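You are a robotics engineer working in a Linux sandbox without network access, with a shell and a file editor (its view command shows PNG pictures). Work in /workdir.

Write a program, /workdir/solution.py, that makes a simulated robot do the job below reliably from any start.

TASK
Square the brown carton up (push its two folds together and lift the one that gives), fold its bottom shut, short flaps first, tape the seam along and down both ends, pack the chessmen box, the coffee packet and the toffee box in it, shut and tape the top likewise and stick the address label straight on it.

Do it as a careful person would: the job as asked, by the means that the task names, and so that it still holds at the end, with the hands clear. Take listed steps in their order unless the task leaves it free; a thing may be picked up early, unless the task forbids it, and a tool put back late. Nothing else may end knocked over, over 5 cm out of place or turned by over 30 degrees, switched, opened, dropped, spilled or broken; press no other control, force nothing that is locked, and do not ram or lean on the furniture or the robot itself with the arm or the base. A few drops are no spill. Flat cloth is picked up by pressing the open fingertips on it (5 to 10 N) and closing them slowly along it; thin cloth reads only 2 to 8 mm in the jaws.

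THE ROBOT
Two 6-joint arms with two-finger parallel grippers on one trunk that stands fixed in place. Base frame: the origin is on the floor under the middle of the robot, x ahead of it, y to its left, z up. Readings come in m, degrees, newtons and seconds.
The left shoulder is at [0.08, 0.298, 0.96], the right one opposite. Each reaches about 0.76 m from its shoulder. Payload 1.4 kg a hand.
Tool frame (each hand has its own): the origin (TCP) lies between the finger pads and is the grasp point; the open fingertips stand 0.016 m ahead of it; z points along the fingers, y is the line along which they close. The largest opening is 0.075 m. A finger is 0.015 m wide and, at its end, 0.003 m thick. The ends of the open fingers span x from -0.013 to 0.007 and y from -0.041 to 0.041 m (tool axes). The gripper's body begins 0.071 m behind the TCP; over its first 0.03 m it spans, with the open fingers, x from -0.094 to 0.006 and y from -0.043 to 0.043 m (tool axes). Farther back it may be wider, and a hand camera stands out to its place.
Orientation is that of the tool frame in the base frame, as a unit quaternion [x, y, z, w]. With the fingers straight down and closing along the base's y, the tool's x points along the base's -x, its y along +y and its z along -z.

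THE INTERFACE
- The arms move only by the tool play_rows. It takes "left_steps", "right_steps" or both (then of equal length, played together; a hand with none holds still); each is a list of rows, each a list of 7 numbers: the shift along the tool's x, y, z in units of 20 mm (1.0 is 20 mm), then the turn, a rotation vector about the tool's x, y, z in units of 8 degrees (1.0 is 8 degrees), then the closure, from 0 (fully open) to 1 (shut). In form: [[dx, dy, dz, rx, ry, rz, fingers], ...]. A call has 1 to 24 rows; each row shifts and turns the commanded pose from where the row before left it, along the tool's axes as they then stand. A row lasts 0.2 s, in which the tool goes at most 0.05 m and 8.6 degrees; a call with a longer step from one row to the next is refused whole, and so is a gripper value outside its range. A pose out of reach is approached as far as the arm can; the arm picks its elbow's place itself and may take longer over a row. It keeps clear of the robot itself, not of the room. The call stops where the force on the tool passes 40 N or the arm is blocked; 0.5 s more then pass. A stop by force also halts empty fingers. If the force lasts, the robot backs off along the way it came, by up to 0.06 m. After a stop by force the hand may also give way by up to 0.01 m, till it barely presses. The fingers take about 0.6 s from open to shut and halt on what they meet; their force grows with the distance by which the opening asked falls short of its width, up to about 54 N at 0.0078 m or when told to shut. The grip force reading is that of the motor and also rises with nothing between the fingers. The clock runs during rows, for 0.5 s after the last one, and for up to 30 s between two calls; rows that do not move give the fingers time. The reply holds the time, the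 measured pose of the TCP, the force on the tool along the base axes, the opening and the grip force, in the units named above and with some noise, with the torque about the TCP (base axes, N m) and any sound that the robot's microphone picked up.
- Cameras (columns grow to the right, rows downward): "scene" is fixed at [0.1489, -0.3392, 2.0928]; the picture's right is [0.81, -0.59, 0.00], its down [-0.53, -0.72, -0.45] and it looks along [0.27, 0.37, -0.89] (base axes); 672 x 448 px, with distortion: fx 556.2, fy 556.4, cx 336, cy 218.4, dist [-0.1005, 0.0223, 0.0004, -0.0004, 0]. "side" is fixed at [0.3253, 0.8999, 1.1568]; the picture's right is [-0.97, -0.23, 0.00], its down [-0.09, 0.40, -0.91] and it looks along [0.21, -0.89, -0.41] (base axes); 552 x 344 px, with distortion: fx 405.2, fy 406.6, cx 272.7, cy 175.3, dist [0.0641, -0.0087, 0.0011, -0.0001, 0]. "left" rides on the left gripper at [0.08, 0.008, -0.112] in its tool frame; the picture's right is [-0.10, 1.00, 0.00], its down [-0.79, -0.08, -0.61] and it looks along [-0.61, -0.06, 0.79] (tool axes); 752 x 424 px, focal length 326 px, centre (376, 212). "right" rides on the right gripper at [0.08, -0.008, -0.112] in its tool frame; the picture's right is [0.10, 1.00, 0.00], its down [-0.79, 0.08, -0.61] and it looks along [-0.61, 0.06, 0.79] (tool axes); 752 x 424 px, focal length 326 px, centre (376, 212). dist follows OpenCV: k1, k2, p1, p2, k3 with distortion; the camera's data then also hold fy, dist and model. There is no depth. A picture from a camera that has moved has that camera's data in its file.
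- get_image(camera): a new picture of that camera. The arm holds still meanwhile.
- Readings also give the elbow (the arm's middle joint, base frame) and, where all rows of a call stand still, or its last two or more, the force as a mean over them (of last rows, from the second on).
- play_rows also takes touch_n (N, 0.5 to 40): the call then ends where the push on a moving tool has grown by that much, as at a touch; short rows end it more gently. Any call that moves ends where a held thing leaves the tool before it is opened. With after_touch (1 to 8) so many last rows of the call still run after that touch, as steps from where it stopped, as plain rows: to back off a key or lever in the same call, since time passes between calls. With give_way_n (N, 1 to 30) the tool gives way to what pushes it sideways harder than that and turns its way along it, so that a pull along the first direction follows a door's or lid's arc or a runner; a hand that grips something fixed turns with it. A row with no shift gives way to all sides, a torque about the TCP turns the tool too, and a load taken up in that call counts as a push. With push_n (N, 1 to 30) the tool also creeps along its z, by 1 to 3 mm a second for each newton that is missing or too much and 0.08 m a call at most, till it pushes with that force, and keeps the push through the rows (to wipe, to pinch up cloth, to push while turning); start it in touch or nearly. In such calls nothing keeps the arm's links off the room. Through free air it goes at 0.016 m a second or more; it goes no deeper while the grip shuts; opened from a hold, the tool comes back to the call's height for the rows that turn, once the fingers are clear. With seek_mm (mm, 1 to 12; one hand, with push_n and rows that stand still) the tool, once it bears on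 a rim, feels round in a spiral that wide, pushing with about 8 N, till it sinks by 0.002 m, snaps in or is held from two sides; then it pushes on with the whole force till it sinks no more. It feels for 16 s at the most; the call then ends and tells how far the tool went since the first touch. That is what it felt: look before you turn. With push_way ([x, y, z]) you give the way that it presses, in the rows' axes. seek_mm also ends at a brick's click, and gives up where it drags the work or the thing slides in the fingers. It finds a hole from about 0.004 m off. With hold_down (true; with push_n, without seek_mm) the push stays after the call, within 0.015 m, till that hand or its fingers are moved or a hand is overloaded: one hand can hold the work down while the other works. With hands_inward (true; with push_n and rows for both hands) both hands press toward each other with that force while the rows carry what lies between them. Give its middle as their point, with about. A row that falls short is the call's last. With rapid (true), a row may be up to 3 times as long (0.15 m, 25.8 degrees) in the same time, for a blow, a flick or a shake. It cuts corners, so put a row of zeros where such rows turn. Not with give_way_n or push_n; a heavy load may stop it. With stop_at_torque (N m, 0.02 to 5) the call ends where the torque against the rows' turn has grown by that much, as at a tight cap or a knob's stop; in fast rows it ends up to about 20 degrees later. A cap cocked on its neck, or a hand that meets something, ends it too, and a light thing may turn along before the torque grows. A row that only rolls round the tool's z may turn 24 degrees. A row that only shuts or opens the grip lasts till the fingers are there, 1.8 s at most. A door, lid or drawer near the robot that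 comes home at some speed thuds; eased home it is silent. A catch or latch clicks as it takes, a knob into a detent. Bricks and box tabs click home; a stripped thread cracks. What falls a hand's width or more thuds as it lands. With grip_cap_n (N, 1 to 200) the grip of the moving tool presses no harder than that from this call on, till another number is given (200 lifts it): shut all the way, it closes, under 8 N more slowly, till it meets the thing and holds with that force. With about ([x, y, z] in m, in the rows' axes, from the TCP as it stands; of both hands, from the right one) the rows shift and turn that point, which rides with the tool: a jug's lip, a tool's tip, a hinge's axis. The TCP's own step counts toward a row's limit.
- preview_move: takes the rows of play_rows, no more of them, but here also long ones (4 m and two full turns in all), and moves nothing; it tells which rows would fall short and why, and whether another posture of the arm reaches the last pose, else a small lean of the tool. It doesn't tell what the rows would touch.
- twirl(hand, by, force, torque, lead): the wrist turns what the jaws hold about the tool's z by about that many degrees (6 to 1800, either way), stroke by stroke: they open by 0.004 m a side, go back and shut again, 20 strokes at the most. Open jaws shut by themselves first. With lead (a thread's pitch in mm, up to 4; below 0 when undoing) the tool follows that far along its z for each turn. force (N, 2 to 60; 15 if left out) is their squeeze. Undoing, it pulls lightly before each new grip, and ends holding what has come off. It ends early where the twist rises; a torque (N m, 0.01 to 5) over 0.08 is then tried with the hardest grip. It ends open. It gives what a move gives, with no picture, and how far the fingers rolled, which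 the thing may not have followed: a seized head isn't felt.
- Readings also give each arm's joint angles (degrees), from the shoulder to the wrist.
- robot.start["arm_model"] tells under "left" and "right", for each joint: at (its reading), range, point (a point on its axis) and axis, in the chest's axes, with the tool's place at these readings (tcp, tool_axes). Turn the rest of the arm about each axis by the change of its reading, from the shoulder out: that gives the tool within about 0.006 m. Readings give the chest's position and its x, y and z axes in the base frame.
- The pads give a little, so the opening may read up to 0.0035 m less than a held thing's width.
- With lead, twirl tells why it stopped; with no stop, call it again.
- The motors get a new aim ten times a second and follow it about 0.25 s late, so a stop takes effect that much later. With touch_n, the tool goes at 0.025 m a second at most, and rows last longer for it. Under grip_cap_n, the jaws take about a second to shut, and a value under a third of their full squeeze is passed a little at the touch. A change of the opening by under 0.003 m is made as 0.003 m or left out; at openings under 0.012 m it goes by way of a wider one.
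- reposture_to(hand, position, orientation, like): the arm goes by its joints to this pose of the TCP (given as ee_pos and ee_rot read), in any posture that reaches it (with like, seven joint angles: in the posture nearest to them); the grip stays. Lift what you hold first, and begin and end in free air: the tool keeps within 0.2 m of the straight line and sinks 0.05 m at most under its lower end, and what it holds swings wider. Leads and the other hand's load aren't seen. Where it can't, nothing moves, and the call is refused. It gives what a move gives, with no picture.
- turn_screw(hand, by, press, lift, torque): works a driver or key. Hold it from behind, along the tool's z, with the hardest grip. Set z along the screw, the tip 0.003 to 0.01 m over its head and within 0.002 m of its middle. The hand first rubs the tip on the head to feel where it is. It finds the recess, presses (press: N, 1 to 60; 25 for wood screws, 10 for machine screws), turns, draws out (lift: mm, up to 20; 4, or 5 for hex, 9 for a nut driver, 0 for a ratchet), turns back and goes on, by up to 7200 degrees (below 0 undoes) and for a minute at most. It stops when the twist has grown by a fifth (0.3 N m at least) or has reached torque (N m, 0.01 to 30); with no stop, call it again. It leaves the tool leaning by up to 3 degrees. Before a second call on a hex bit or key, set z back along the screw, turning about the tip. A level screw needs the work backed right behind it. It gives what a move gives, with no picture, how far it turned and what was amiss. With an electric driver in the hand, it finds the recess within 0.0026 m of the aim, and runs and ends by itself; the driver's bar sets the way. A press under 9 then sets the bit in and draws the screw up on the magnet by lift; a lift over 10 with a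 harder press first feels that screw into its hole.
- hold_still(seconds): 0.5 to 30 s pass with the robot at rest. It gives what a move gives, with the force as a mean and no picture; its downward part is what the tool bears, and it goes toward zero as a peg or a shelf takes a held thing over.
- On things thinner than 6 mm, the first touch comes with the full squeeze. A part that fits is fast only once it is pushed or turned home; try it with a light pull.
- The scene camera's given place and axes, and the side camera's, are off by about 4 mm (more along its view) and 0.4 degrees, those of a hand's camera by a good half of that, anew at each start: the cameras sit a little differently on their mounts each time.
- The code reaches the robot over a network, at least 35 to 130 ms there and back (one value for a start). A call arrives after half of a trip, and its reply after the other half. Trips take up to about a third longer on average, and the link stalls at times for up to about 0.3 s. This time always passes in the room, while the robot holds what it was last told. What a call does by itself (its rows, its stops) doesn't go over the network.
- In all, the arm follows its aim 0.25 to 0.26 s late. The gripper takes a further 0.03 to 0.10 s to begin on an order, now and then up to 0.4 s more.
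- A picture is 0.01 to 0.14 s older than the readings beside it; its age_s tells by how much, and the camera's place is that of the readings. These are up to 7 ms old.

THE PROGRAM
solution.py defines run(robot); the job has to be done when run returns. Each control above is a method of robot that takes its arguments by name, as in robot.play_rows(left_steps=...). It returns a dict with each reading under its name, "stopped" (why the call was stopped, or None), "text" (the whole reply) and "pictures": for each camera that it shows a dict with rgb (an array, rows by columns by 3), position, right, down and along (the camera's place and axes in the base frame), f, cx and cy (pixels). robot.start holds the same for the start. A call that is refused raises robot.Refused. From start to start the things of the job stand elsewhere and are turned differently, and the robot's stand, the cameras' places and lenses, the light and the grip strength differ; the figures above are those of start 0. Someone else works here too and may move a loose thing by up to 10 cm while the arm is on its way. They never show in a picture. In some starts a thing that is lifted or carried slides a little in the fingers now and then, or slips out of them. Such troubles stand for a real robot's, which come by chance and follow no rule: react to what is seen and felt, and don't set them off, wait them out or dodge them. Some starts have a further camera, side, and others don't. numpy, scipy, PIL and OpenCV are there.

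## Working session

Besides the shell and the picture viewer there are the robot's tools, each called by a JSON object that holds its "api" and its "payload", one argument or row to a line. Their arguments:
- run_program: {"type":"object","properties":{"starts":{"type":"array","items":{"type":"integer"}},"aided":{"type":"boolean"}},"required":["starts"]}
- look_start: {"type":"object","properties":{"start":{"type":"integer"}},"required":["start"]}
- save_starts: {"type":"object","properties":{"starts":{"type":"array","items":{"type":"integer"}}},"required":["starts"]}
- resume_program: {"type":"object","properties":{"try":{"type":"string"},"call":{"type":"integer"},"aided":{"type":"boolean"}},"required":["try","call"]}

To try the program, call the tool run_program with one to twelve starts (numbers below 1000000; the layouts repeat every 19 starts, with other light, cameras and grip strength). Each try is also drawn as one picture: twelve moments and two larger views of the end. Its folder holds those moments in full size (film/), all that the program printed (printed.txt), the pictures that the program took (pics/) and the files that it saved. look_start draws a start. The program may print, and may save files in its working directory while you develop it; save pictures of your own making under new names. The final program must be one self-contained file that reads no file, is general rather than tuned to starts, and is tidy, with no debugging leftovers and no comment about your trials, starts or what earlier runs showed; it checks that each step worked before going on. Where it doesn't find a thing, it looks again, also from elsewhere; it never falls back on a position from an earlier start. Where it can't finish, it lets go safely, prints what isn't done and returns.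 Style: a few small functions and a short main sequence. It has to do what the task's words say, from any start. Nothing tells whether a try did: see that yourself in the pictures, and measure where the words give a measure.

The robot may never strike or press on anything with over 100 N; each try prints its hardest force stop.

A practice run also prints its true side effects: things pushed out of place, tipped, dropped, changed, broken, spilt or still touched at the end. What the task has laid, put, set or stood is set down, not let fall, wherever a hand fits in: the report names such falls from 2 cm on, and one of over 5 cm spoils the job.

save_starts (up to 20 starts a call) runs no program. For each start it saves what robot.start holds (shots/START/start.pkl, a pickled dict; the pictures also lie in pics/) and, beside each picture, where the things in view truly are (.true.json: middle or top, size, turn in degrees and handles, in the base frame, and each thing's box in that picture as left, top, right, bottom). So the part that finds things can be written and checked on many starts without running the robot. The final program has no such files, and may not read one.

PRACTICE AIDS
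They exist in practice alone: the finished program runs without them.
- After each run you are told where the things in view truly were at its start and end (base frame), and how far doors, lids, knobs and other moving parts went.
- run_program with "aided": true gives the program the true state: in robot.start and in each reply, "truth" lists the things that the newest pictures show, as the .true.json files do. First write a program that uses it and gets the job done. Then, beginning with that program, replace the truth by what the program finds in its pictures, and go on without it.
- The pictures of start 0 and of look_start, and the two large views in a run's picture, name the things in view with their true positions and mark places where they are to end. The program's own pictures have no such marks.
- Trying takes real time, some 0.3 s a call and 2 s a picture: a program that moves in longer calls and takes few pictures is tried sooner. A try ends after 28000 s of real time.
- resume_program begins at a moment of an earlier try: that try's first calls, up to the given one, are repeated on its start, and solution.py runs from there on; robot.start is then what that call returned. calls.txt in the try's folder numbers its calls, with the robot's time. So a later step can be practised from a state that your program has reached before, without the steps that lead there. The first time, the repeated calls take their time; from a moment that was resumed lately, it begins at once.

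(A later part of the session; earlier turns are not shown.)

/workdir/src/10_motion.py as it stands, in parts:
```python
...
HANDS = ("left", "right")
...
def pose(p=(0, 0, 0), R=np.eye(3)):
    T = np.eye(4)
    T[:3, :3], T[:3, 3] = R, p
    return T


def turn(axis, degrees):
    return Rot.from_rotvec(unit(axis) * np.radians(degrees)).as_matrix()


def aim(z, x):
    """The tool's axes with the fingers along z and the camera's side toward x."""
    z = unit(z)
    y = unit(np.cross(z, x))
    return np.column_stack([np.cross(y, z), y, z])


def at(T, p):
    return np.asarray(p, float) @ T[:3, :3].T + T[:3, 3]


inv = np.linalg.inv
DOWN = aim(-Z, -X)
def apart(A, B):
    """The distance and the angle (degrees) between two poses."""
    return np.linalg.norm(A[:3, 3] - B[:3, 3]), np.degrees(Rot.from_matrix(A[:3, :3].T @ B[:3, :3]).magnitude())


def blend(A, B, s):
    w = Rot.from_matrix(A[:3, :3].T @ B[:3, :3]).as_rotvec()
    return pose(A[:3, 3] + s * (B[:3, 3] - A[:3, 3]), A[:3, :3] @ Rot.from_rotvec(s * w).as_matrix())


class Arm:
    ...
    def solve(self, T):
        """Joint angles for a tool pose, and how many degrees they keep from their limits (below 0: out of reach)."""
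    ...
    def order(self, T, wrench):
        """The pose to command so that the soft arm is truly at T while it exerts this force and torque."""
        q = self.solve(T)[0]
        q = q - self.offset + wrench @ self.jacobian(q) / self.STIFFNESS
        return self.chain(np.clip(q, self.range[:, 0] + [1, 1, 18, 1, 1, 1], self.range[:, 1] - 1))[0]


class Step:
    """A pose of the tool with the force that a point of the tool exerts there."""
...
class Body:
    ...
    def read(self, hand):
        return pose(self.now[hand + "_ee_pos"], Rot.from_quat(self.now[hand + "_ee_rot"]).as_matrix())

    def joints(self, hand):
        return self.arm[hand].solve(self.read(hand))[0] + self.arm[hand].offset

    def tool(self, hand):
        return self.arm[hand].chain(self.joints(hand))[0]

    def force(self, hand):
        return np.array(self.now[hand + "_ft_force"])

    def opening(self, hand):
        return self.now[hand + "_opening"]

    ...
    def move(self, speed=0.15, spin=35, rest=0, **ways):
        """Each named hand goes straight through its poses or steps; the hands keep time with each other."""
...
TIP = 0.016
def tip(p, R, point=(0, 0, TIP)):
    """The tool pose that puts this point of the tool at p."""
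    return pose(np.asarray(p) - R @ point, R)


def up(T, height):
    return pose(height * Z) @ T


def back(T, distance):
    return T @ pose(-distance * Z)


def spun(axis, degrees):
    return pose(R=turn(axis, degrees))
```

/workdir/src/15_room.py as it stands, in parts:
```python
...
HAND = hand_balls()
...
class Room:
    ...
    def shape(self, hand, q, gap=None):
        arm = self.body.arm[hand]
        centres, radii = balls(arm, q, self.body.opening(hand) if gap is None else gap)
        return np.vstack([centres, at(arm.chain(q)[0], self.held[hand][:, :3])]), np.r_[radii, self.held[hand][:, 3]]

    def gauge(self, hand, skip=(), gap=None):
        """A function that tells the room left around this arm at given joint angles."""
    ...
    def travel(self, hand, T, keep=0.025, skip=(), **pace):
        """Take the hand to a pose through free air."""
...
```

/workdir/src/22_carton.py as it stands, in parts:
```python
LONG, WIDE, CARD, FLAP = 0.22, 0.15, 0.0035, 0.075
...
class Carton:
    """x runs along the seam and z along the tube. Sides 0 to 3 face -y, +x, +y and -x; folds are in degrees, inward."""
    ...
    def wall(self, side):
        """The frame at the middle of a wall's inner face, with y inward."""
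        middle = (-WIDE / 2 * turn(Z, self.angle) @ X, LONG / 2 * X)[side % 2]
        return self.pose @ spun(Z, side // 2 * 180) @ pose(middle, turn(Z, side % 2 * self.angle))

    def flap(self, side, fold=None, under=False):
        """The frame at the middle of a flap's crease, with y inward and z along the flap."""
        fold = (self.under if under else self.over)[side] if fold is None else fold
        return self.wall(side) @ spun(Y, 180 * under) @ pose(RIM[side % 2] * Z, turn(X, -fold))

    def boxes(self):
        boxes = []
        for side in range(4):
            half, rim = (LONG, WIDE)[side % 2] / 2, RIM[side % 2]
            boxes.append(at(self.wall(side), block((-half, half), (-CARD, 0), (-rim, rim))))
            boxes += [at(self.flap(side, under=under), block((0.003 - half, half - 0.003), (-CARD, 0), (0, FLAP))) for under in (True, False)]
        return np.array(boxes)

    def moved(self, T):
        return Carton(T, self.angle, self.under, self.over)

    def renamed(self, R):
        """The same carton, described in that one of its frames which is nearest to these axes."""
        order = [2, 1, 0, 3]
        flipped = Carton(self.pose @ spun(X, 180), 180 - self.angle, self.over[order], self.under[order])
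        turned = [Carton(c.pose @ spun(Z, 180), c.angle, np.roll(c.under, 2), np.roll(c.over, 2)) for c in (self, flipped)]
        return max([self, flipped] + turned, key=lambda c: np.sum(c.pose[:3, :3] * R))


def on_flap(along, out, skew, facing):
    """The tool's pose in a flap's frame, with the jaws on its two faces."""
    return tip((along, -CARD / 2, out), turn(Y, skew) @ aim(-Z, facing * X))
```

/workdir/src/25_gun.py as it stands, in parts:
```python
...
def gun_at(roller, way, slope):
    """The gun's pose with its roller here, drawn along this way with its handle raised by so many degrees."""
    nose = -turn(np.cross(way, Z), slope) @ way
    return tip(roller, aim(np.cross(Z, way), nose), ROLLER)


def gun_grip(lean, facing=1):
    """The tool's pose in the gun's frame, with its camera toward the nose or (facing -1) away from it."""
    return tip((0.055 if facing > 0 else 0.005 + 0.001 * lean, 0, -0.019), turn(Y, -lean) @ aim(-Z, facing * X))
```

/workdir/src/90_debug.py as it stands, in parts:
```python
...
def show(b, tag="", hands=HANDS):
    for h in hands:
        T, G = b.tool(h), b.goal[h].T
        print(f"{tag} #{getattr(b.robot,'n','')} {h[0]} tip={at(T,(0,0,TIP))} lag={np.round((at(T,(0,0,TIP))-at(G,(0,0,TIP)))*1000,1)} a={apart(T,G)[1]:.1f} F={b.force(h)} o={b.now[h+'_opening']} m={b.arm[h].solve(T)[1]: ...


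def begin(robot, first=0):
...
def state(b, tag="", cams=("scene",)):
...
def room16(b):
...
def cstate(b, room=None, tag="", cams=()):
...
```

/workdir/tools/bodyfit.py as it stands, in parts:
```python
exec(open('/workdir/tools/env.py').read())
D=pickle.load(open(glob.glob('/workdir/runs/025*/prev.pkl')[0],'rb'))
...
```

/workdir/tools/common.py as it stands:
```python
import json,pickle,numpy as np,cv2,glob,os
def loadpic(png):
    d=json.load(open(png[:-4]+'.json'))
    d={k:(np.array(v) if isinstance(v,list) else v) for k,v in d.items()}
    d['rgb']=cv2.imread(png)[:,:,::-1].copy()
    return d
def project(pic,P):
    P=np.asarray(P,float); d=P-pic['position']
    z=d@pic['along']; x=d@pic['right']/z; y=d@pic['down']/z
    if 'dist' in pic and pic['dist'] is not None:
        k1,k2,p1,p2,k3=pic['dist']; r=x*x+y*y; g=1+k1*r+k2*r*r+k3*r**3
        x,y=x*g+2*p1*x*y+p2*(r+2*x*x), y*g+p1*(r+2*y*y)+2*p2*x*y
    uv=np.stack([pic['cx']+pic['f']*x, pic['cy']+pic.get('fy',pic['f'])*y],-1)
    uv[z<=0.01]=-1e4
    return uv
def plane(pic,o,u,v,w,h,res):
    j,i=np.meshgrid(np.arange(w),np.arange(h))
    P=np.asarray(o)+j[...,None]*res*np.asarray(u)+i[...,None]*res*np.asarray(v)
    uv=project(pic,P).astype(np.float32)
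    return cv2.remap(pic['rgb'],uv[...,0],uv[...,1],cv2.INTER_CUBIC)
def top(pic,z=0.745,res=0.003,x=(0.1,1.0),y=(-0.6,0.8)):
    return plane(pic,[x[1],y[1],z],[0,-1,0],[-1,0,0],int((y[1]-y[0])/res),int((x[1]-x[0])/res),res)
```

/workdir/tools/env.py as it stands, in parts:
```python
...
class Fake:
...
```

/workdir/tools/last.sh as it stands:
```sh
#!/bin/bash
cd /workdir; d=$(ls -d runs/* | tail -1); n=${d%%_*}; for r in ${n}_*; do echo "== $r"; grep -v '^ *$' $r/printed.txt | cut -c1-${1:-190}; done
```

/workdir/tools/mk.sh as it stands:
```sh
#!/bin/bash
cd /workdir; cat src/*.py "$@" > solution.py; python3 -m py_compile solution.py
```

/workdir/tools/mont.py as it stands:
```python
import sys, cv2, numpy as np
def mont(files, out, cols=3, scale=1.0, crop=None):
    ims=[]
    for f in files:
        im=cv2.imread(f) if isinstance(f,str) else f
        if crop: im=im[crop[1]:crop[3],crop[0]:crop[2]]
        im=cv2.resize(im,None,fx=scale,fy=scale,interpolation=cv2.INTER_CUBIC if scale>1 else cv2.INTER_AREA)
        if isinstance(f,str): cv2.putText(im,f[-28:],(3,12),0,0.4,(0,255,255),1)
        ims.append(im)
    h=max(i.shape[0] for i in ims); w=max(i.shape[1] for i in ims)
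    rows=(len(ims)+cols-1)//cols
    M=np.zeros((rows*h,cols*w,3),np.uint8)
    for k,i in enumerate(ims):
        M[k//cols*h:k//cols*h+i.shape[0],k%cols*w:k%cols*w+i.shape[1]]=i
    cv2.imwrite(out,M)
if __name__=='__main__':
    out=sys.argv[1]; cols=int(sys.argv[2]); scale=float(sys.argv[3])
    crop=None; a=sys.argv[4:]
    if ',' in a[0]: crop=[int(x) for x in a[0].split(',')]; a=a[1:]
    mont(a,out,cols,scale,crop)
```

```bash
cd /workdir
cat > tools/p1.py <<'E'
exec(open('/workdir/tools/env.py').read())
b=begin(Fake(16)); room=room16(b); del room.things['toffee']
def put(h,T,gap=0.004):
    R=b.arm[h].order(T,np.zeros(6)); b.now[h+'_ee_pos']=R[:3,3]; b.now[h+'_ee_rot']=Rot.from_matrix(R[:3,:3]).as_quat(); b.now[h+'_opening']=gap
def rate(h,T,skip=(),gap=0.004):
    q,m=b.arm[h].solve(T); return round(m),round(1000*room.gauge(h,skip,gap)(q))
E
cat > /tmp/a.py <<'E'
exec(open('/workdir/tools/p1.py').read())
for cx,cy,yaw in ((0.425,0.04,0),(0.32,0.0,0),(0.53,0.05,0),(0.4,0.0,-23),(0.4,0.0,10),(0.4,0.0,45)):
    lying=Carton(pose((cx,cy,0.8185),turn(Z,yaw)@aim(-X,-Y)))
    assert lying.wall(2)[2,3]>0.85
    print(cx,cy,yaw,end=': ')
    for skew in (40,55,70):
      for facing in (1,-1):
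        g=on_flap(-0.06,0.055,-skew,facing)
        s=lying.flap(2,-4)@g
        print(skew,facing,rate('right',s,HANDS),rate('right',back(s,0.05),HANDS),end=' | ')
    print()
for cx in (0.39,0.43,0.47):
    c=Carton(pose((cx,0.13,0.866),turn(Z,50)))
    for skew in (40,55,70):
        g=on_flap(-0.06,0.055,-skew,-1); print(cx,skew,[rate('right',up(c.flap(0,a)@g,dz),HANDS) for a,dz in ((0,0.03),(0,0),(45,0),(0,-0.075),(45,-0.075))])
E
python3 /tmp/a.py
```

```text
0.425 0.04 0: 40 1 (-32, -13) (-57, -136) | 40 -1 (-23, 5) (-38, -49) | 55 1 (-27, 12) (-42, -18) | 55 -1 (-33, -8) (-57, -101) | 70 1 (-18, 56) (-25, 37) | 70 -1 (-34, -22) (-52, -91) | 
0.32 0.0 0: 40 1 (-106, -238) (-126, -294) | 40 -1 (-45, -73) (-52, -100) | 55 1 (-95, -245) (-133, -284) | 55 -1 (-85, -158) (-142, -309) | 70 1 (-64, -128) (-85, -217) | 70 -1 (-108, -246) (-124, -286) | 
0.53 0.05 0: 40 1 (-8, 65) (-18, 48) | 40 -1 (-7, 68) (-18, 18) | 55 1 (-3, 56) (-10, 42) | 55 -1 (-10, 63) (-20, 51) | 70 1 (3, 51) (-1, 39) | 70 -1 (-9, 64) (-15, 58) | 
0.4 0.0 -23: 40 1 (-28, -8) (-30, -75) | 40 -1 (-3, -59) (2, -62) | 55 1 (-43, -27) (-69, -104) | 55 -1 (-20, -62) (-27, -70) | 70 1 (-45, -47) (-78, -185) | 70 -1 (-36, -64) (-58, -72) | 
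0.4 0.0 10: 40 1 (-42, -15) (-67, -156) | 40 -1 (-56, -107) (-111, -258) | 55 1 (-26, 37) (-31, 9) | 55 -1 (-55, -124) (-88, -237) | 70 1 (-14, 35) (-6, 36) | 70 -1 (-39, -15) (-40, -29) | 
0.4 0.0 45: 40 1 (7, 40) (6, 22) | 40 -1 (6, 44) (-6, 15) | 55 1 (-24, -7) (-33, 2) | 55 -1 (-11, -12) (-18, 11) | 70 1 (-46, 13) (-55, 14) | 70 -1 (-27, -16) (-33, 2) | 
0.39 40 [(49, 236), (55, 209), (41, 211), (72, 147), (41, 136)]
0.39 55 [(70, 196), (64, 170), (49, 176), (54, 113), (49, 123)]
0.39 70 [(51, 161), (47, 138), (41, 141), (39, 93), (28, 93)]
0.43 40 [(45, 236), (52, 209), (45, 211), (68, 147), (45, 136)]
0.43 55 [(74, 196), (72, 170), (54, 174), (62, 113), (54, 123)]
0.43 70 [(58, 161), (54, 138), (46, 141), (47, 93), (30, 93)]
0.47 40 [(40, 236), (48, 209), (48, 211), (64, 147), (48, 136)]
0.47 55 [(71, 196), (78, 170), (58, 174), (71, 113), (58, 123)]
0.47 70 [(67, 161), (62, 138), (49, 141), (52, 93), (32, 93)]
```

```bash
cd /workdir; cat > exp/e11.py <<'E'
def test(b,room):
    c=cstate(b,room,'',('scene','side'))
    b.closure.update(left=0,right=0)
    R=turn(Y,-8)@DOWN
    P=dict(left=np.array((0.425,0.24,0.75)),right=np.array((0.425,-0.01,0.751)))
    for h in HANDS: room.travel(h,tip(P[h]+0.02*Z,R))
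    C=pose((0.425,0.115,0))
    def go(dx,dy,yaw,F,hands=HANDS):
        D=pose((dx,dy,0))@C@spun(Z,yaw)@inv(C)
        b.move(**{h:Step(D@tip(P[h],R),-F*Z) for h in hands},speed=0.06,rest=1); state(b,(dx,dy,yaw,F),()); show(b)
    go(0,0,0,4); go(0,0.04,0,4); go(-0.04,0.04,0,4); go(-0.04,0.04,15,4); go(0,0,0,4)
    b.move(right=tip(P['right']+0.05*Z,R),left=[tip(P['left']+0.02*Z,R),tip(P['left']+0.02*Z-0.125*Y,R)]); P['left']-=0.125*Y
    for a in ((0,0,0,4),(0,0.04,0,4),(-0.04,0.04,0,4),(-0.04,0.04,15,4),(0,0,0,4)): go(*a,['left'])
E
tools/mk.sh exp/e11.py
```

```text
(no output)
```

{"api": "run_program", "payload": {
  "starts": [16],
  "aided": true
}}

```text
start 16: the program ran to its end; ended at 23 s after 15 calls; force stops 0; side effects: parcel back is still touched; picture: runs/035_start16/film.png
truly, at the start (base frame, m): brown carton middle [0.425, 0.19, 0.742], turned -90.0 degrees; chessmen box middle [0.528, -0.234, 0.761], turned 90.0 degrees; brown carton inside top [0.38, 0.19, 0.818], turned -90.0 degrees; coffee packet middle [0.655, -0.317, 0.76], turned -19.0 degrees; toffee box middle [0.601, 0.009, 0.757], turned 64.0 degrees; address label middle [0.355, -0.255, 0.815], turned -90.0 degrees; brown carton front bottom flap middle [0.336, 0.19, 0.742], turned to 0.0 degrees (shut 90.0, open 0.0); brown carton back bottom flap middle [0.336, 0.04, 0.751], turned to 0.0 degrees (shut 90.0, open 0.0); brown carton left bottom flap middle [0.34, 0.225, 0.748], turned to 0.0 degrees (shut 90.0, open 0.0); brown carton right bottom flap middle [0.34, 0.005, 0.744], turned to -0.0 degrees (shut 90.0, open 0.0); brown carton back wall middle [0.425, 0.04, 0.751], turned to 178.0 degrees (shut 90.0, open 0.0); brown carton left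 wall middle [0.425, 0.225, 0.748], turned to 2.0 degrees (shut 90.0, open 0.0); brown carton right wall middle [0.425, 0.005, 0.744], turned to 2.0 degrees (shut 90.0, open 0.0); brown carton front top flap middle [0.514, 0.19, 0.742], turned to 0.0 degrees (shut 90.0, open 0.0); brown carton back top flap middle [0.514, 0.04, 0.751], turned to 0.0 degrees (shut 90.0, open 0.0); brown carton left top flap middle [0.51, 0.225, 0.748], turned to 0.0 degrees (shut 90.0, open 0.0)
truly, at the end (base frame, m): brown carton middle [0.412, 0.178, 0.742], turned -92.0 degrees; chessmen box middle [0.528, -0.234, 0.761], turned 90.0 degrees; brown carton inside top [0.367, 0.18, 0.818], turned -92.0 degrees; coffee packet middle [0.655, -0.317, 0.76], turned -19.0 degrees; toffee box middle [0.601, 0.009, 0.757], turned 64.0 degrees; address label middle [0.355, -0.255, 0.815], turned -90.0 degrees; brown carton left wall middle [0.413, 0.213, 0.748], turned to 2.0 degrees (shut 90.0, open 0.0); brown carton back wall middle [0.406, 0.028, 0.751], turned to 178.0 degrees (shut 90.0, open 0.0); brown carton front bottom flap middle [0.323, 0.181, 0.742], turned to 0.0 degrees (shut 90.0, open 0.0); brown carton left bottom flap middle [0.328, 0.216, 0.748], turned to 0.0 degrees (shut 90.0, open 0.0); brown carton back top flap middle [0.495, 0.025, 0.751], turned to 0.0 degrees (shut 90.0, open 0.0); brown carton front top flap middle [0.501, 0.175, 0.742], turned to 0.0 degrees (shut 90.0, open 0.0); brown carton left top flap middle [0.498, 0.21, 0.748], turned to 0.0 degrees (shut 90.0, open 0.0); brown carton back bottom flap middle [0.318, 0.032, 0.751], turned to 0.0 degrees (shut 90.0, open 0.0); label feeder middle [0.381, -0.255, 0.777], turned -90.0 degrees; red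 tape gun middle [0.504, 0.439, 0.769], turned 10.0 degrees
truly, parts that move: brown carton front bottom flap turns from 90 (shut) to 0 (open) degrees: 0 at the start, 0 to 0 on the way, 0 at the end; brown carton back bottom flap turns from 90 (shut) to 0 (open) degrees: 0 at the start, 0 to 0 on the way, 0 at the end; brown carton left bottom flap turns from 90 (shut) to 0 (open) degrees: 0 at the start, 0 to 0 on the way, 0 at the end; brown carton right bottom flap turns from 90 (shut) to 0 (open) degrees: -0 at the start, -0 to -0 on the way, -0 at the end; brown carton back wall turns from 90 (shut) to 0 (open) degrees: 178 at the start, 178 to 178 on the way, 178 at the end; brown carton left wall turns from 90 (shut) to 0 (open) degrees: 2 at the start, 2 to 2 on the way, 2 at the end; brown carton right wall turns from 90 (shut) to 0 (open) degrees: 2 at the start, 2 to 2 on the way, 2 at the end; brown carton front top flap turns from 90 (shut) to 0 (open) degrees: 0 at the start, 0 to 0 on the way, 0 at the end
```

```bash
cd /workdir; tools/last.sh 120
```

```text
== runs/035_start16
 #2 c=[0.425 0.115 0.746] yaw=-90 z=[-1.  0. -0.] a=2 un=[0. 0. 0. 0.] ov=[ 0. -0.  0.  0.]
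(0, 0, 0, 4) t=8 C=[0.425, 0.19, 0.742] y=-90.0 t=0 bbf=0 fbf=0 lbf=0 rbf=-0 btf=0 ltf=0 rtf=-0 bw=178 lw=2 rw=2
 #5 l tip=[0.4231 0.2408 0.7491] lag=[-1.9  0.8 -0.9] a=0.4 F=[ 4.1 -1.6  0.6] o=0.0749 m=58
 #5 r tip=[ 0.4239 -0.0112  0.7488] lag=[-1.1 -1.2 -2.2] a=0.4 F=[1.4 0.9 3. ] o=0.0749 m=41
(0, 0.04, 0, 4) t=10 C=[0.425, 0.216, 0.742] y=-90.0 t=0 bbf=0 fbf=0 lbf=0 rbf=-0 btf=0 ltf=0 rtf=-0 bw=178 lw=2 rw=2
 #6 l tip=[0.4227 0.2754 0.7478] lag=[-2.3 -4.6 -2.2] a=1.1 F=[ 3.3 -1.5 -0.2] o=0.0749 m=59
 #6 r tip=[0.4236 0.0247 0.7494] lag=[-1.4 -5.3 -1.6] a=1.2 F=[-3.4 -6.   3.4] o=0.0749 m=34
(-0.04, 0.04, 0, 4) t=11 C=[0.398, 0.221, 0.742] y=-89.0 t=0 bbf=0 fbf=0 lbf=0 rbf=-0 btf=0 ltf=0 rtf=-0 bw=178 lw=2 rw=
 #7 l tip=[0.3914 0.2789 0.7481] lag=[ 6.4 -1.1 -1.9] a=1.4 F=[3.8 0.5 1.4] o=0.0749 m=58
 #7 r tip=[0.3946 0.0316 0.7495] lag=[ 9.6  1.6 -1.5] a=2.0 F=[6.1 2.4 3.6] o=0.0749 m=43
(-0.04, 0.04, 15, 4) t=13 C=[0.382, 0.222, 0.742] y=-82.0 t=0 bbf=0 fbf=0 lbf=0 rbf=-0 btf=0 ltf=0 rtf=-0 bw=178 lw=2 rw
 #8 l tip=[0.3581 0.2756 0.7485] lag=[ 5.4 -0.1 -1.5] a=1.3 F=[4.4 1.9 2.1] o=0.0749 m=49
 #8 r tip=[0.4139 0.0335 0.7488] lag=[-3.5 -0.7 -2.2] a=1.1 F=[-4.2 -3.1  2.4] o=0.0749 m=35
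(0, 0, 0, 4) t=15 C=[0.429, 0.185, 0.742] y=-93.0 t=0 bbf=0 fbf=0 lbf=0 rbf=-0 btf=0 ltf=0 rtf=-0 bw=178 lw=2 rw=2
 #9 l tip=[0.42   0.241  0.7491] lag=[-5.   1.  -0.9] a=0.6 F=[-2.6  2.   3.8] o=0.0749 m=58
 #9 r tip=[ 0.4219 -0.0081  0.7485] lag=[-3.1  1.9 -2.5] a=1.0 F=[2.9 4.5 2.2] o=0.0749 m=41
   STOP left hand out of reach, approached as far as the arm can: row 7 (row 7: the arm would meet the other arm; short 
   STOP left hand out of reach, approached as far as the arm can: row 1 (row 1: the arm would meet the other arm; short 
(0, 0, 0, 4) t=18 C=[0.429, 0.185, 0.742] y=-93.0 t=0 fbf=0 lbf=0 rbf=-0 btf=0 ftf=0 ltf=0 rtf=-0 bw=178 lw=2 rw=2
 #11 l tip=[0.4252 0.1446 0.7705] lag=[0. 0. 0.] a=0.0 F=[-2.8  1.5  0.7] o=0.0749 m=50
 #11 r tip=[ 0.4248 -0.01    0.8   ] lag=[0. 0. 0.] a=0.0 F=[ 1.6  2.8 -0.8] o=0.0749 m=33
(0, 0.04, 0, 4) t=19 C=[0.429, 0.185, 0.742] y=-93.0 t=0 fbf=0 lbf=0 rbf=-0 btf=0 ftf=0 ltf=0 rtf=-0 bw=178 lw=2 rw=2
 #12 l tip=[0.4222 0.1539 0.7503] lag=[-2.8 -1.1  0.3] a=1.1 F=[-0.4 -0.2  7.5] o=0.0749 m=54
 #12 r tip=[ 0.4248 -0.0099  0.8   ] lag=[ 0.   0.1 -0. ] a=0.0 F=[ 1.2  1.3 -1.2] o=0.0749 m=33
(-0.04, 0.04, 0, 4) t=21 C=[0.415, 0.182, 0.742] y=-93.0 t=0 fbf=0 lbf=0 rbf=-0 btf=0 ftf=0 ltf=0 rtf=-0 bw=178 lw=2 rw=
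 #13 l tip=[0.4031 0.1494 0.7507] lag=[18.1 -5.6  0.7] a=3.9 F=[ 5.1 -0.5  5.9] o=0.0749 m=63
 #13 r tip=[ 0.4248 -0.0099  0.8001] lag=[0.  0.1 0.1] a=0.0 F=[ 1.7  1.7 -0.6] o=0.0749 m=33
(-0.04, 0.04, 15, 4) t=22 C=[0.412, 0.182, 0.742] y=-92.0 t=0 fbf=0 lbf=0 rbf=-0 btf=0 ftf=0 ltf=0 rtf=-0 bw=178 lw=2 rw
 #14 l tip=[0.3953 0.1515 0.7505] lag=[10.3 -3.5  0.5] a=2.7 F=[ 3.1 -0.6  8.3] o=0.0749 m=61
 #14 r tip=[ 0.4248 -0.0099  0.8002] lag=[0.  0.1 0.2] a=0.0 F=[ 1.8  1.4 -1. ] o=0.0749 m=33
   STOP left hand out of reach, approached as far as the arm can: row 4 (row 4: the arm would meet the other arm; short 
(0, 0, 0, 4) t=23 C=[0.412, 0.178, 0.742] y=-92.0 t=0 fbf=0 lbf=0 rbf=-0 btf=0 ftf=0 ltf=0 rtf=-0 bw=178 lw=2 rw=2
 #15 l tip=[0.4013 0.1432 0.7523] lag=[0. 0. 0.] a=0.0 F=[-1.9  6.7 13.6] o=0.0745 m=53
 #15 r tip=[ 0.4248 -0.0099  0.8002] lag=[0.  0.1 0.2] a=0.0 F=[ 2.   1.6 -0.4] o=0.0749 m=33
```

```bash
cd /workdir
cat > /tmp/a.py <<'E'
exec(open('/workdir/tools/p1.py').read())
L=pickle.load(open('runs/035_start16/log.pkl','rb'))
for r in L:
    k=[k for k in r if 'reach' in k]
    if k:
        print(r[k[0]]); b.now=r
        A,ra=room.shape('left',b.joints('left')); B,rb=room.shape('right',b.joints('right'))
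        D=cdist(A,B)-ra[:,None]-rb; i,j=np.unravel_index(D.argmin(),D.shape); print(D.min(),i,j,len(HAND),HAND[min(i,len(HAND)-1)],HAND[min(j,len(HAND)-1)])
        A,ra=room.shape('left',b.joints('left')-b.arm['left'].offset); B,rb=room.shape('right',b.joints('right')-b.arm['right'].offset)
        D=cdist(A,B)-ra[:,None]-rb; print(' read',D.min())
E
python3 /tmp/a.py; python3 tools/mont.py v/a.png 2 1 $(ls runs/035_start16/film/* | tail -2)
```

```text
row 7 (row 7: the arm would meet the other arm; short by 0.004 m and 0.0 degrees)
0.018253043191934992 84 84 84 [-0.0829  0.0104 -0.058   0.0104  1.    ] [-0.0829  0.0104 -0.058   0.0104  1.    ]
 read -0.0045816086329628775
row 1 (row 1: the arm would meet the other arm; short by 0.009 m and 0.0 degrees)
0.017927360534438816 84 84 84 [-0.0829  0.0104 -0.058   0.0104  1.    ] [-0.0829  0.0104 -0.058   0.0104  1.    ]
 read -0.004728170689275196
row 4 (row 4: the arm would meet the other arm; short by 0.011 m and 3.0 degrees)
0.01661654613237845 85 84 84 [-0.0829  0.0104 -0.058   0.0104  1.    ] [-0.0829  0.0104 -0.058   0.0104  1.    ]
 read -0.006316631717982316
```

View /workdir/v/a.png

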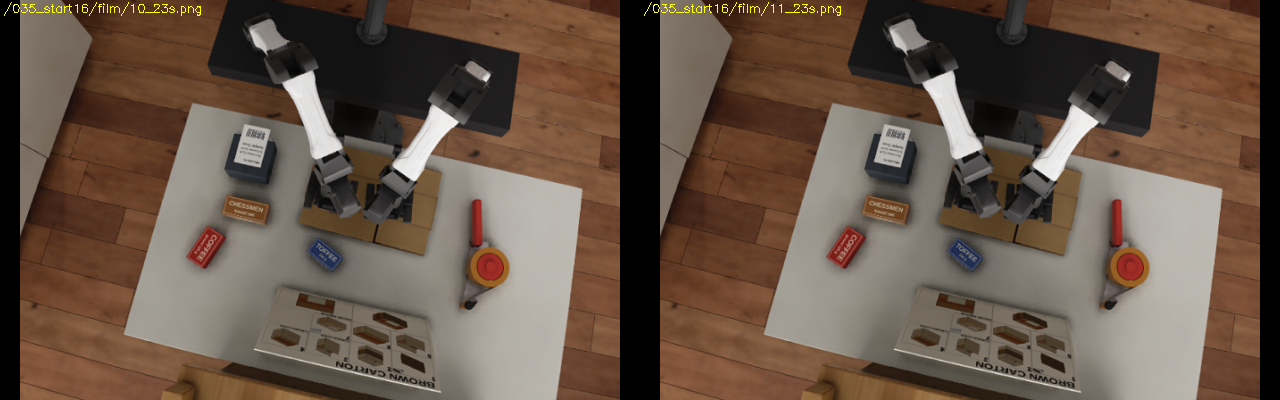

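```bash
cd /workdir; cat > /tmp/a.py <<'E'
exec(open('/workdir/tools/p1.py').read())
del room.things['leaflet']
for skew in (40,55):
 g=on_flap(-0.06,0.055,-skew,-1)
 for cx,cy in ((0.40,0.1),(0.40,0.18),(0.46,0.1),(0.46,0.18)):
  for yaw in (-20,0,20,40):
    lying=Carton(pose((cx,cy,0.8185),turn(Z,yaw)@aim(-X,-Y)))
    print(skew,cx,cy,yaw,end=': ')
    for tilt in (0,15,30,45):
        s=lying.flap(2,-4)@pose(0.075*Z)@spun(X,tilt)@pose(-0.075*Z)@g
        print(tilt,rate('right',s,HANDS),rate('right',back(s,0.04),HANDS),end=' | ')
    print()
E
python3 /tmp/a.py
```

```text
40 0.4 0.1 -20: 0 (11, -59) (12, -64) | 15 (26, 27) (21, 35) | 30 (37, 86) (33, 130) | 45 (50, 123) (47, 162) | 
40 0.4 0.1 0: 0 (-11, -46) (-17, -58) | 15 (20, 55) (14, 55) | 30 (26, 113) (20, 125) | 45 (33, 115) (29, 129) | 
40 0.4 0.1 20: 0 (-24, 3) (-37, -6) | 15 (11, 79) (3, 8) | 30 (18, 85) (13, 95) | 45 (29, 91) (26, 107) | 
40 0.4 0.1 40: 0 (-12, 67) (-15, 60) | 15 (20, 76) (16, 80) | 30 (20, 83) (12, 95) | 45 (18, 89) (11, 106) | 
40 0.4 0.18 -20: 0 (19, -59) (15, -64) | 15 (25, 27) (21, 35) | 30 (36, 86) (32, 130) | 45 (48, 123) (46, 162) | 
40 0.4 0.18 0: 0 (4, -46) (0, -58) | 15 (31, 55) (31, 55) | 30 (44, 143) (38, 154) | 45 (51, 139) (45, 162) | 
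40 0.4 0.18 20: 0 (-8, 3) (-16, 12) | 15 (20, 129) (18, 111) | 30 (33, 134) (26, 124) | 45 (43, 139) (38, 135) | 
40 0.4 0.18 40: 0 (-4, 93) (-9, 82) | 15 (27, 122) (24, 104) | 30 (30, 129) (27, 118) | 45 (31, 135) (26, 131) | 
40 0.46 0.1 -20: 0 (11, 15) (9, 14) | 15 (35, 136) (30, 114) | 30 (44, 143) (41, 160) | 45 (55, 139) (51, 162) | 
40 0.46 0.1 0: 0 (-7, 5) (-14, 14) | 15 (21, 99) (18, 95) | 30 (31, 105) (25, 107) | 45 (39, 109) (35, 116) | 
40 0.46 0.1 20: 0 (-13, 65) (-22, 23) | 15 (18, 79) (13, 81) | 30 (28, 85) (22, 95) | 45 (39, 91) (37, 107) | 
40 0.46 0.1 40: 0 (0, 66) (-1, 60) | 15 (20, 84) (13, 80) | 30 (14, 92) (7, 102) | 45 (12, 99) (5, 115) | 
40 0.46 0.18 -20: 0 (25, 15) (23, 14) | 15 (32, 136) (28, 114) | 30 (42, 143) (39, 160) | 45 (54, 139) (52, 162) | 
40 0.46 0.18 0: 0 (7, 5) (1, 15) | 15 (31, 136) (30, 145) | 30 (49, 143) (42, 155) | 45 (57, 139) (51, 162) | 
40 0.46 0.18 20: 0 (-1, 95) (-8, 44) | 15 (24, 129) (22, 111) | 30 (41, 134) (34, 124) | 45 (52, 139) (47, 135) | 
40 0.46 0.18 40: 0 (5, 76) (1, 71) | 15 (27, 128) (24, 109) | 30 (26, 135) (22, 124) | 45 (25, 139) (20, 139) | 
55 0.4 0.1 -20: 0 (-2, -61) (-6, -67) | 15 (21, 19) (21, 1) | 30 (33, 75) (27, 63) | 45 (35, 117) (29, 73) | 
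55 0.4 0.1 0: 0 (-20, -27) (-32, -56) | 15 (4, 55) (1, 56) | 30 (17, 82) (9, 79) | 45 (22, 81) (16, 80) | 
55 0.4 0.1 20: 0 (-23, 7) (-32, 2) | 15 (6, 70) (5, 44) | 30 (18, 67) (13, 67) | 45 (26, 64) (25, 69) | 
55 0.4 0.1 40: 0 (0, 64) (9, 56) | 15 (10, 74) (-12, 68) | 30 (2, 70) (-16, 71) | 45 (0, 67) (-14, 73) | 
55 0.4 0.18 -20: 0 (12, -61) (9, -67) | 15 (32, 19) (32, 1) | 30 (47, 75) (43, 63) | 45 (55, 117) (48, 73) | 
55 0.4 0.18 0: 0 (-4, -27) (-11, -56) | 15 (16, 55) (12, 56) | 30 (34, 129) (26, 129) | 45 (38, 126) (31, 129) | 
55 0.4 0.18 20: 0 (-10, 29) (-17, 8) | 15 (13, 126) (11, 101) | 30 (30, 124) (23, 103) | 45 (38, 122) (33, 105) | 
55 0.4 0.18 40: 0 (2, 73) (1, 71) | 15 (26, 118) (20, 106) | 30 (23, 129) (15, 108) | 45 (22, 126) (12, 111) | 
55 0.46 0.1 -20: 0 (0, -6) (-5, 2) | 15 (20, 125) (19, 96) | 30 (37, 124) (30, 120) | 45 (40, 123) (33, 120) | 
55 0.46 0.1 0: 0 (-13, -1) (-23, -2) | 15 (9, 84) (5, 73) | 30 (25, 82) (17, 75) | 45 (31, 80) (25, 76) | 
55 0.46 0.1 20: 0 (-11, 72) (-16, 63) | 15 (16, 70) (18, 65) | 30 (30, 67) (26, 67) | 45 (39, 64) (35, 69) | 
55 0.46 0.1 40: 0 (13, 64) (7, 56) | 15 (1, 89) (-21, 71) | 30 (-7, 90) (-24, 88) | 45 (-7, 87) (-20, 101) | 
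55 0.46 0.18 -20: 0 (14, -5) (9, 2) | 15 (32, 130) (30, 96) | 30 (48, 129) (48, 142) | 45 (59, 126) (52, 143) | 
55 0.46 0.18 0: 0 (0, 13) (-7, -2) | 15 (19, 130) (15, 124) | 30 (37, 129) (32, 125) | 45 (46, 126) (38, 126) | 
55 0.46 0.18 20: 0 (-1, 95) (-7, 90) | 15 (20, 126) (18, 101) | 30 (41, 124) (34, 103) | 45 (49, 122) (45, 105) | 
55 0.46 0.18 40: 0 (12, 72) (12, 68) | 15 (21, 118) (14, 108) | 30 (16, 129) (7, 118) | 45 (14, 126) (4, 120) | 
```

View /workdir/v/layouts.png

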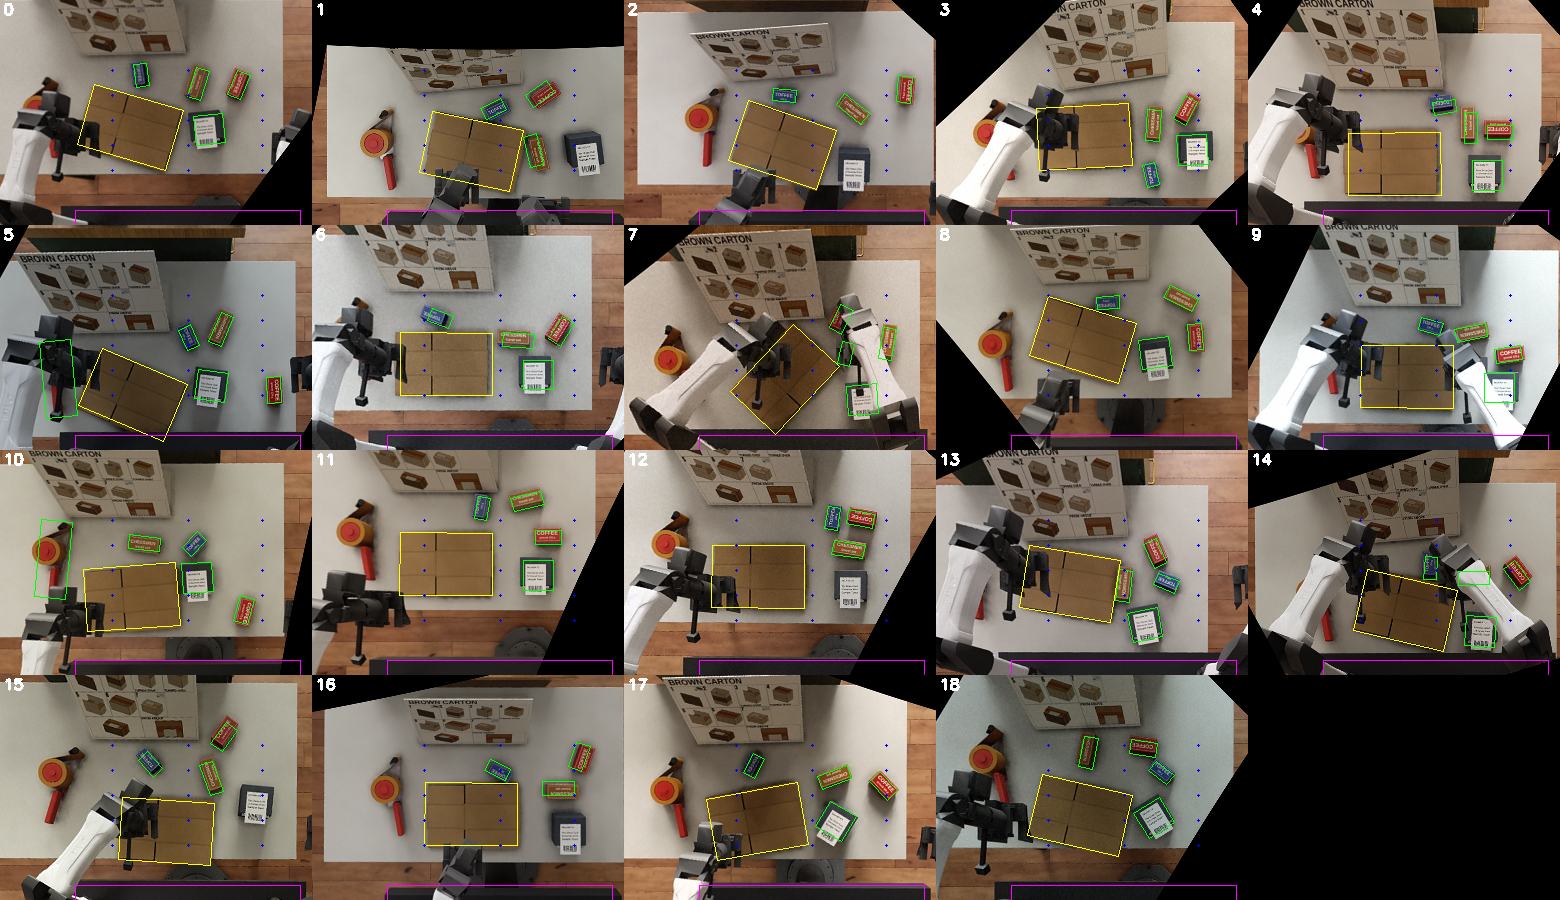

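```bash
cd /workdir; cp src/40_handle.py exp/old_handle.py; cat > src/40_handle.py <<'E'


HOLD = on_flap(-0.06, 0.053, -50, -1)


def low_way(carton, goal, lift=0.02):
    """Poses of the carton on a way to the goal that just clears the table."""
    poses = [blend(carton.pose, goal, s) for s in np.linspace(0, 1, 9)]
    return [up(T, TABLE + lift - carton.moved(T).boxes()[..., 2].min()) for T in poses]


def stand(b, room, goal, tilt=20):
    """Scoop the lying carton up by its upper flap and stand it; the right hand keeps its grip."""
    carton = room.things["carton"]
    ready = carton.flap(2, 0) @ pose(0.065 * Z) @ spun(X, tilt) @ pose(-0.065 * Z) @ HOLD
    edge = carton.flap(0, under=True) @ pose((0, -CARD, FLAP * (carton.under[0] < 45)))
    tipped = [edge @ spun(X, -t) @ inv(edge) @ carton.pose for t in np.linspace(0, tilt, 4)]
    grip = inv(carton.pose) @ carton.flap(2, 0) @ HOLD
    b.closure["right"] = 0.35
    room.travel("right", back(ready, 0.07), keep=0.015)
    b.move(right=ready, speed=0.06)
    b.grip("right", 0.8, 2)
    b.move(right=[tip(at(T @ grip, TIP * Z), ready[:3, :3]) for T in tipped], speed=0.08)
    b.grip("right", 1, 4, grip_cap_n=200)
    end = goal @ spun(Z, 180)
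    b.move(right=[T @ grip for T in low_way(carton.moved(tipped[-1]), end)], speed=0.1, spin=25)
    b.move(right=end @ grip, speed=0.04)
    room.things["carton"] = carton.moved(end).renamed(goal[:3, :3])
E
sed -i 's/^LONG, WIDE, CARD, FLAP = .*/TABLE = 0.74\n&/' src/22_carton.py
cat > src/45_fold.py <<'E'


def pusher(carton, side, fold, along, R, out=0.058):
    """The tool's pose with its shut tips on the outside of a flap; R is in the carton's axes."""
    return tip(at(carton.flap(side, fold), (along, -CARD - 0.004 * np.cos(np.radians(fold)), out)), carton.pose[:3, :3] @ R, (0.002, 0, TIP))


def along_seam(lean, rake=0):
    """Tool axes with the camera toward -x, leaning over side 2 and raked back over side 1."""
    return turn(X, -lean) @ turn(Y, rake) @ DOWN


def fold_short(b, room):
    """The left hand folds both short flaps and stays lying across them."""
    c = room.things["carton"]
    b.closure["left"] = 1
    way = [pusher(c, 1, a, np.interp(a, (30, 90), (-0.05, 0)), along_seam(np.interp(a, (30, 90), (25, 8)), np.interp(a, (60, 120), (15, 0)))) for a in range(-20, 121, 10)]
    room.travel("left", way[0], keep=0.02)
    b.move(left=way, speed=0.07)
    c.over[1] = 60
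    check(b, room, "flap 1")
    second = [pusher(c, 3, a, 0.015, along_seam(12, np.interp(a, (30, 90), (-10, 10)))) for a in range(-30, 101, 10)]
    b.move(left=[up(way[-3], 0.03), up(blend(way[-3], second[0], 0.2), 0.1), up(second[0], 0.045)])
    b.move(left=second, speed=0.07)
    check(b, room, "flap 3")
    b.move(left=[pusher(c, 3, 100, -0.02, along_seam(5, rake), 0.06) for rake in (20, 32, 43)], spin=20)
    c.over[[1, 3]] = 95
    check(b, room, "ski")


def fold_long(b, room):
    c = room.things["carton"]
    b.move(right=[c.flap(0, a) @ HOLD for a in range(5, 41, 5)], spin=20)
    c.over[0] = 40
    check(b, room, "rolled")
    b.move(left=[back(b.goal["left"].T, 0.03) @ pose(0.02 * X), back(b.goal["left"].T, 0.12) @ pose(0.04 * X)])
    way = [pusher(c, 2, a, -0.04, aim(turn(X, -40) @ -Z, Y)) for a in range(-20, 91, 10)]
    room.travel("left", way[0], keep=0.02)
    b.move(left=way + [Step(way[-1], -12 * Z)], speed=0.07)
    c.over[2] = 90
    check(b, room, "flap 2")
    b.grip("right", 0.6, 2)
    b.move(right=[c.flap(0, 30) @ HOLD, back(c.flap(0, 30) @ HOLD, 0.07)], speed=0.08)
    c.over[0] = 22
    check(b, room, "let go")
    way = [tip(at(c.flap(0, a), (-0.06, -CARD, FLAP)), c.pose[:3, :3] @ aim(turn(X, 42) @ -Z, Y), (-0.012, 0, 0.002)) for a in range(10, 91, 10)]
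    b.closure["right"] = 1
    room.travel("right", up(way[0], 0.02), keep=0.02)
    b.move(right=way + [Step(way[-1], -14 * Z)], speed=0.07)
    c.over[0] = 90
    check(b, room, "flap 0")
    b.move(left=up(b.goal["left"].T, 0.07))
    check(b, room, "held")
E
cat >> src/90_debug.py <<'E'


def check(b, room, tag):
    if hasattr(b, "dry"):
        return print(tag)
    cstate(b, None, tag, getattr(b, "cams", ()))
    print("      ", *[f"{h[0]} lag={np.round((at(b.tool(h),(0,0,TIP))-at(b.goal[h].T,(0,0,TIP)))*1000)} a={apart(b.tool(h),b.goal[h].T)[1]:.1f} F={b.force(h).round()} o={b.opening(h)}" for h in HANDS])
E
cat >> tools/p1.py <<'E'
def dryplay(tracks,**o):
    for h,t in tracks.items():
        ms=[];cs=[];os_=[]
        gap=0.075*(1-b.closure[h]); other=HANDS[h=='left']
        g1=room.gauge(h,('fingers',other),gap); 
        B,rb=room.shape(other,b.joints(other))
        for s in t:
            q,m=b.arm[h].solve(s.T); ms.append(m); cs.append(g1(q)); A,ra=room.shape(h,q,gap); os_.append((cdist(A,B)-ra[:,None]-rb).min())
        print(f'     {h} rows {len(t)} margin {min(ms):.0f}@{np.argmin(ms)} room {1000*min(cs):.0f}@{np.argmin(cs)} other {1000*min(os_):.0f}@{np.argmin(os_)}')
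        b.goal[h]=t[-1]; put(h,t[-1].T,gap)
b.play=dryplay; b.dry=True
E
cat > /tmp/a.py <<'E'
exec(open('/workdir/tools/p1.py').read())
room.things['carton']=Carton(pose((0.425,0.15,0.8185),aim(-X,-Y))); put('left',tip((0.35,0.42,0.95),DOWN)); b.goal['left']=Step(b.tool('left'))
stand(b,room,pose((0.41,0.13,0.866),turn(Z,50))); fold_short(b,room); fold_long(b,room)
E
python3 /tmp/a.py
```

```text
     right rows 24 margin 14@23 room 53@17 other 312@21
     right rows 6 margin 15@0 room 22@5 other 311@5
     right rows 2 margin 18@0 room 13@0 other 317@0
     right rows 10 margin -4@9 room -192@9 other 314@0
     right rows 4 margin -4@0 room -192@0 other 356@0
     right rows 32 margin -37@7 room -279@7 other 235@21
     right rows 3 margin 70@0 room 109@2 other 321@0
     left rows 8 margin 5@7 room 40@7 other 141@7
     left rows 15 margin 5@0 room -12@12 other 62@11
flap 1
     left rows 12 margin 2@5 room 12@0 other -29@11
     left rows 17 margin 14@0 room -3@16 other -32@5
flap 3
     left rows 10 margin 9@9 room -17@8 other 29@0
ski
     right rows 16 margin 53@15 room 10@0 other 14@15
rolled
     left rows 6 margin -25@5 room -5@0 other 24@0
     left rows 20 margin -22@0 room 40@0 other 48@1
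     left rows 15 margin 49@0 room -5@11 other 47@11
flap 2
     right rows 2 margin 53@0 room 20@0 other 47@0
     right rows 7 margin 57@0 room 12@1 other 47@0
let go
     right rows 26 margin -29@25 room 33@25 other 117@25
     right rows 17 margin -71@4 room -15@12 other 46@12
flap 0
     left rows 6 margin 49@5 room 51@0 other 37@0
held
```

```bash
cd /workdir; sed -i 's/spun(X, -t) @ inv(edge)/spun(X, t) @ inv(edge)/' src/40_handle.py
python3 - <<'E'
s=open('/workdir/tools/p1.py').read()
s=s.replace("""@{np.argmin(os_)}')""","""@{np.argmin(os_)}',b.arm[h].solve(t[np.argmin(ms)].T)[0].round() if min(ms)<15 else '')""")
open('/workdir/tools/p1.py','w').write(s)
E
python3 /tmp/a.py
```

```text
     right rows 24 margin 14@23 room 53@17 other 312@21 [ 71.  15. 161. -72. 109. -70.]
     right rows 6 margin 15@0 room 22@5 other 311@5 
     right rows 2 margin 18@0 room 13@0 other 317@0 
     right rows 10 margin 19@0 room 7@1 other 286@9 
     right rows 4 margin 40@0 room 52@0 other 287@0 
     right rows 17 margin 42@0 room 71@0 other 258@6 
     right rows 3 margin 70@0 room 109@2 other 321@0 
     left rows 8 margin 5@7 room 40@7 other 141@7 [-2. 52. 38. 82. 62. 47.]
     left rows 15 margin 5@0 room -12@12 other 62@11 [-2. 52. 38. 82. 62. 47.]
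flap 1
     left rows 12 margin 2@5 room 12@0 other -29@11 [16. 26. 61. 85. 85. 66.]
     left rows 17 margin 14@0 room -3@16 other -32@5 [ 46.  16.  80.  73. 101.  96.]
flap 3
     left rows 10 margin 9@9 room -17@8 other 29@0 [10. 41. 83. 78. 52. 50.]
ski
     right rows 16 margin 53@15 room 10@0 other 14@15 
rolled
     left rows 6 margin -25@5 room -5@0 other 24@0 [  3.  45.  49. 112.  54.  42.]
     left rows 20 margin -22@0 room 40@0 other 48@1 [  4.  41.  52. 109.  56.  38.]
     left rows 15 margin 49@0 room -5@11 other 47@11 
flap 2
     right rows 2 margin 53@0 room 20@0 other 47@0 
     right rows 7 margin 57@0 room 12@1 other 47@0 
let go
     right rows 26 margin -29@25 room 33@25 other 117@25 [ 29.  67.  14. 117.  51.  62.]
     right rows 17 margin -71@4 room -15@12 other 46@12 [ 29.  69.  14. 115.  51.  62.]
flap 0
     left rows 6 margin 49@5 room 51@0 other 37@0 
held
```

```bash
cd /workdir; cat > /tmp/b.py <<'E'
exec(open('/workdir/tools/p1.py').read())
arm=b.arm['left']; arm.offset[:]=0
def score(c,psi,G):
    w=turn(Z,psi)@X; worst=99
    for top in (0.92,0.85):
        for x,z,slopes in ((-0.126,-0.05,(80,90)),(-0.11,0.012,(40,55,70,85)),(0.11,0.012,(20,35,50)),(0.126,-0.05,(30,45)),(0.135,-0.06,(65,))):
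            worst=min(worst,max(arm.solve(gun_at(np.r_[c,top+z]+x*w,w,s)@G)[1] for s in slopes))
    return worst
for facing,leans in ((1,(-10,10,25,40)),(-1,(0,20,35,50))):
  for c in ((0.4,0.0),(0.4,0.13),(0.4,0.26),(0.45,0.0),(0.45,0.13),(0.45,0.26)):
    out=[]
    for psi in range(-180,180,10):
        s,l=max((score(c,psi,gun_grip(l,facing)),l) for l in leans)
        if s>-3: out.append(f'{psi}:{s:.0f}({l})')
    print(facing,c,*out)
E
python3 /tmp/b.py
```

```text
1 (0.4, 0.0) 20:18(10) 30:25(10) 40:32(10) 50:40(10) 60:38(25) 70:41(25) 80:40(40) 90:16(25) 100:7(25)
1 (0.4, 0.13) 30:11(10) 40:15(10) 50:20(10) 60:27(10) 70:28(10) 80:33(25) 90:35(40) 100:32(40) 110:20(40) 120:13(40) 130:3(10)
1 (0.4, 0.26) 40:6(10) 50:9(10) 60:16(25) 70:18(25) 80:22(10) 90:26(40) 100:28(40) 110:31(40) 120:31(40) 130:21(40) 140:15(40) 150:9(40)
1 (0.45, 0.0) 30:25(10) 40:32(10) 50:40(10) 60:39(25) 70:47(25) 80:39(25) 90:26(25) 100:7(10) 110:3(10)
1 (0.45, 0.13) 30:12(10) 40:18(10) 50:24(10) 60:31(10) 70:38(10) 80:37(25) 90:38(40) 100:38(40) 110:25(40) 120:4(25)
1 (0.45, 0.26) 50:12(10) 60:17(10) 70:21(10) 80:29(10) 90:31(10) 100:35(25) 110:36(40) 120:33(40) 130:21(40) 140:13(40) 150:-2(10)
-1 (0.4, 0.0) 110:-2(20)
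-1 (0.4, 0.13) 130:5(20)
-1 (0.4, 0.26) 150:2(50)
-1 (0.45, 0.0)
-1 (0.45, 0.13) 130:-3(35)
-1 (0.45, 0.26) 150:3(35)
```

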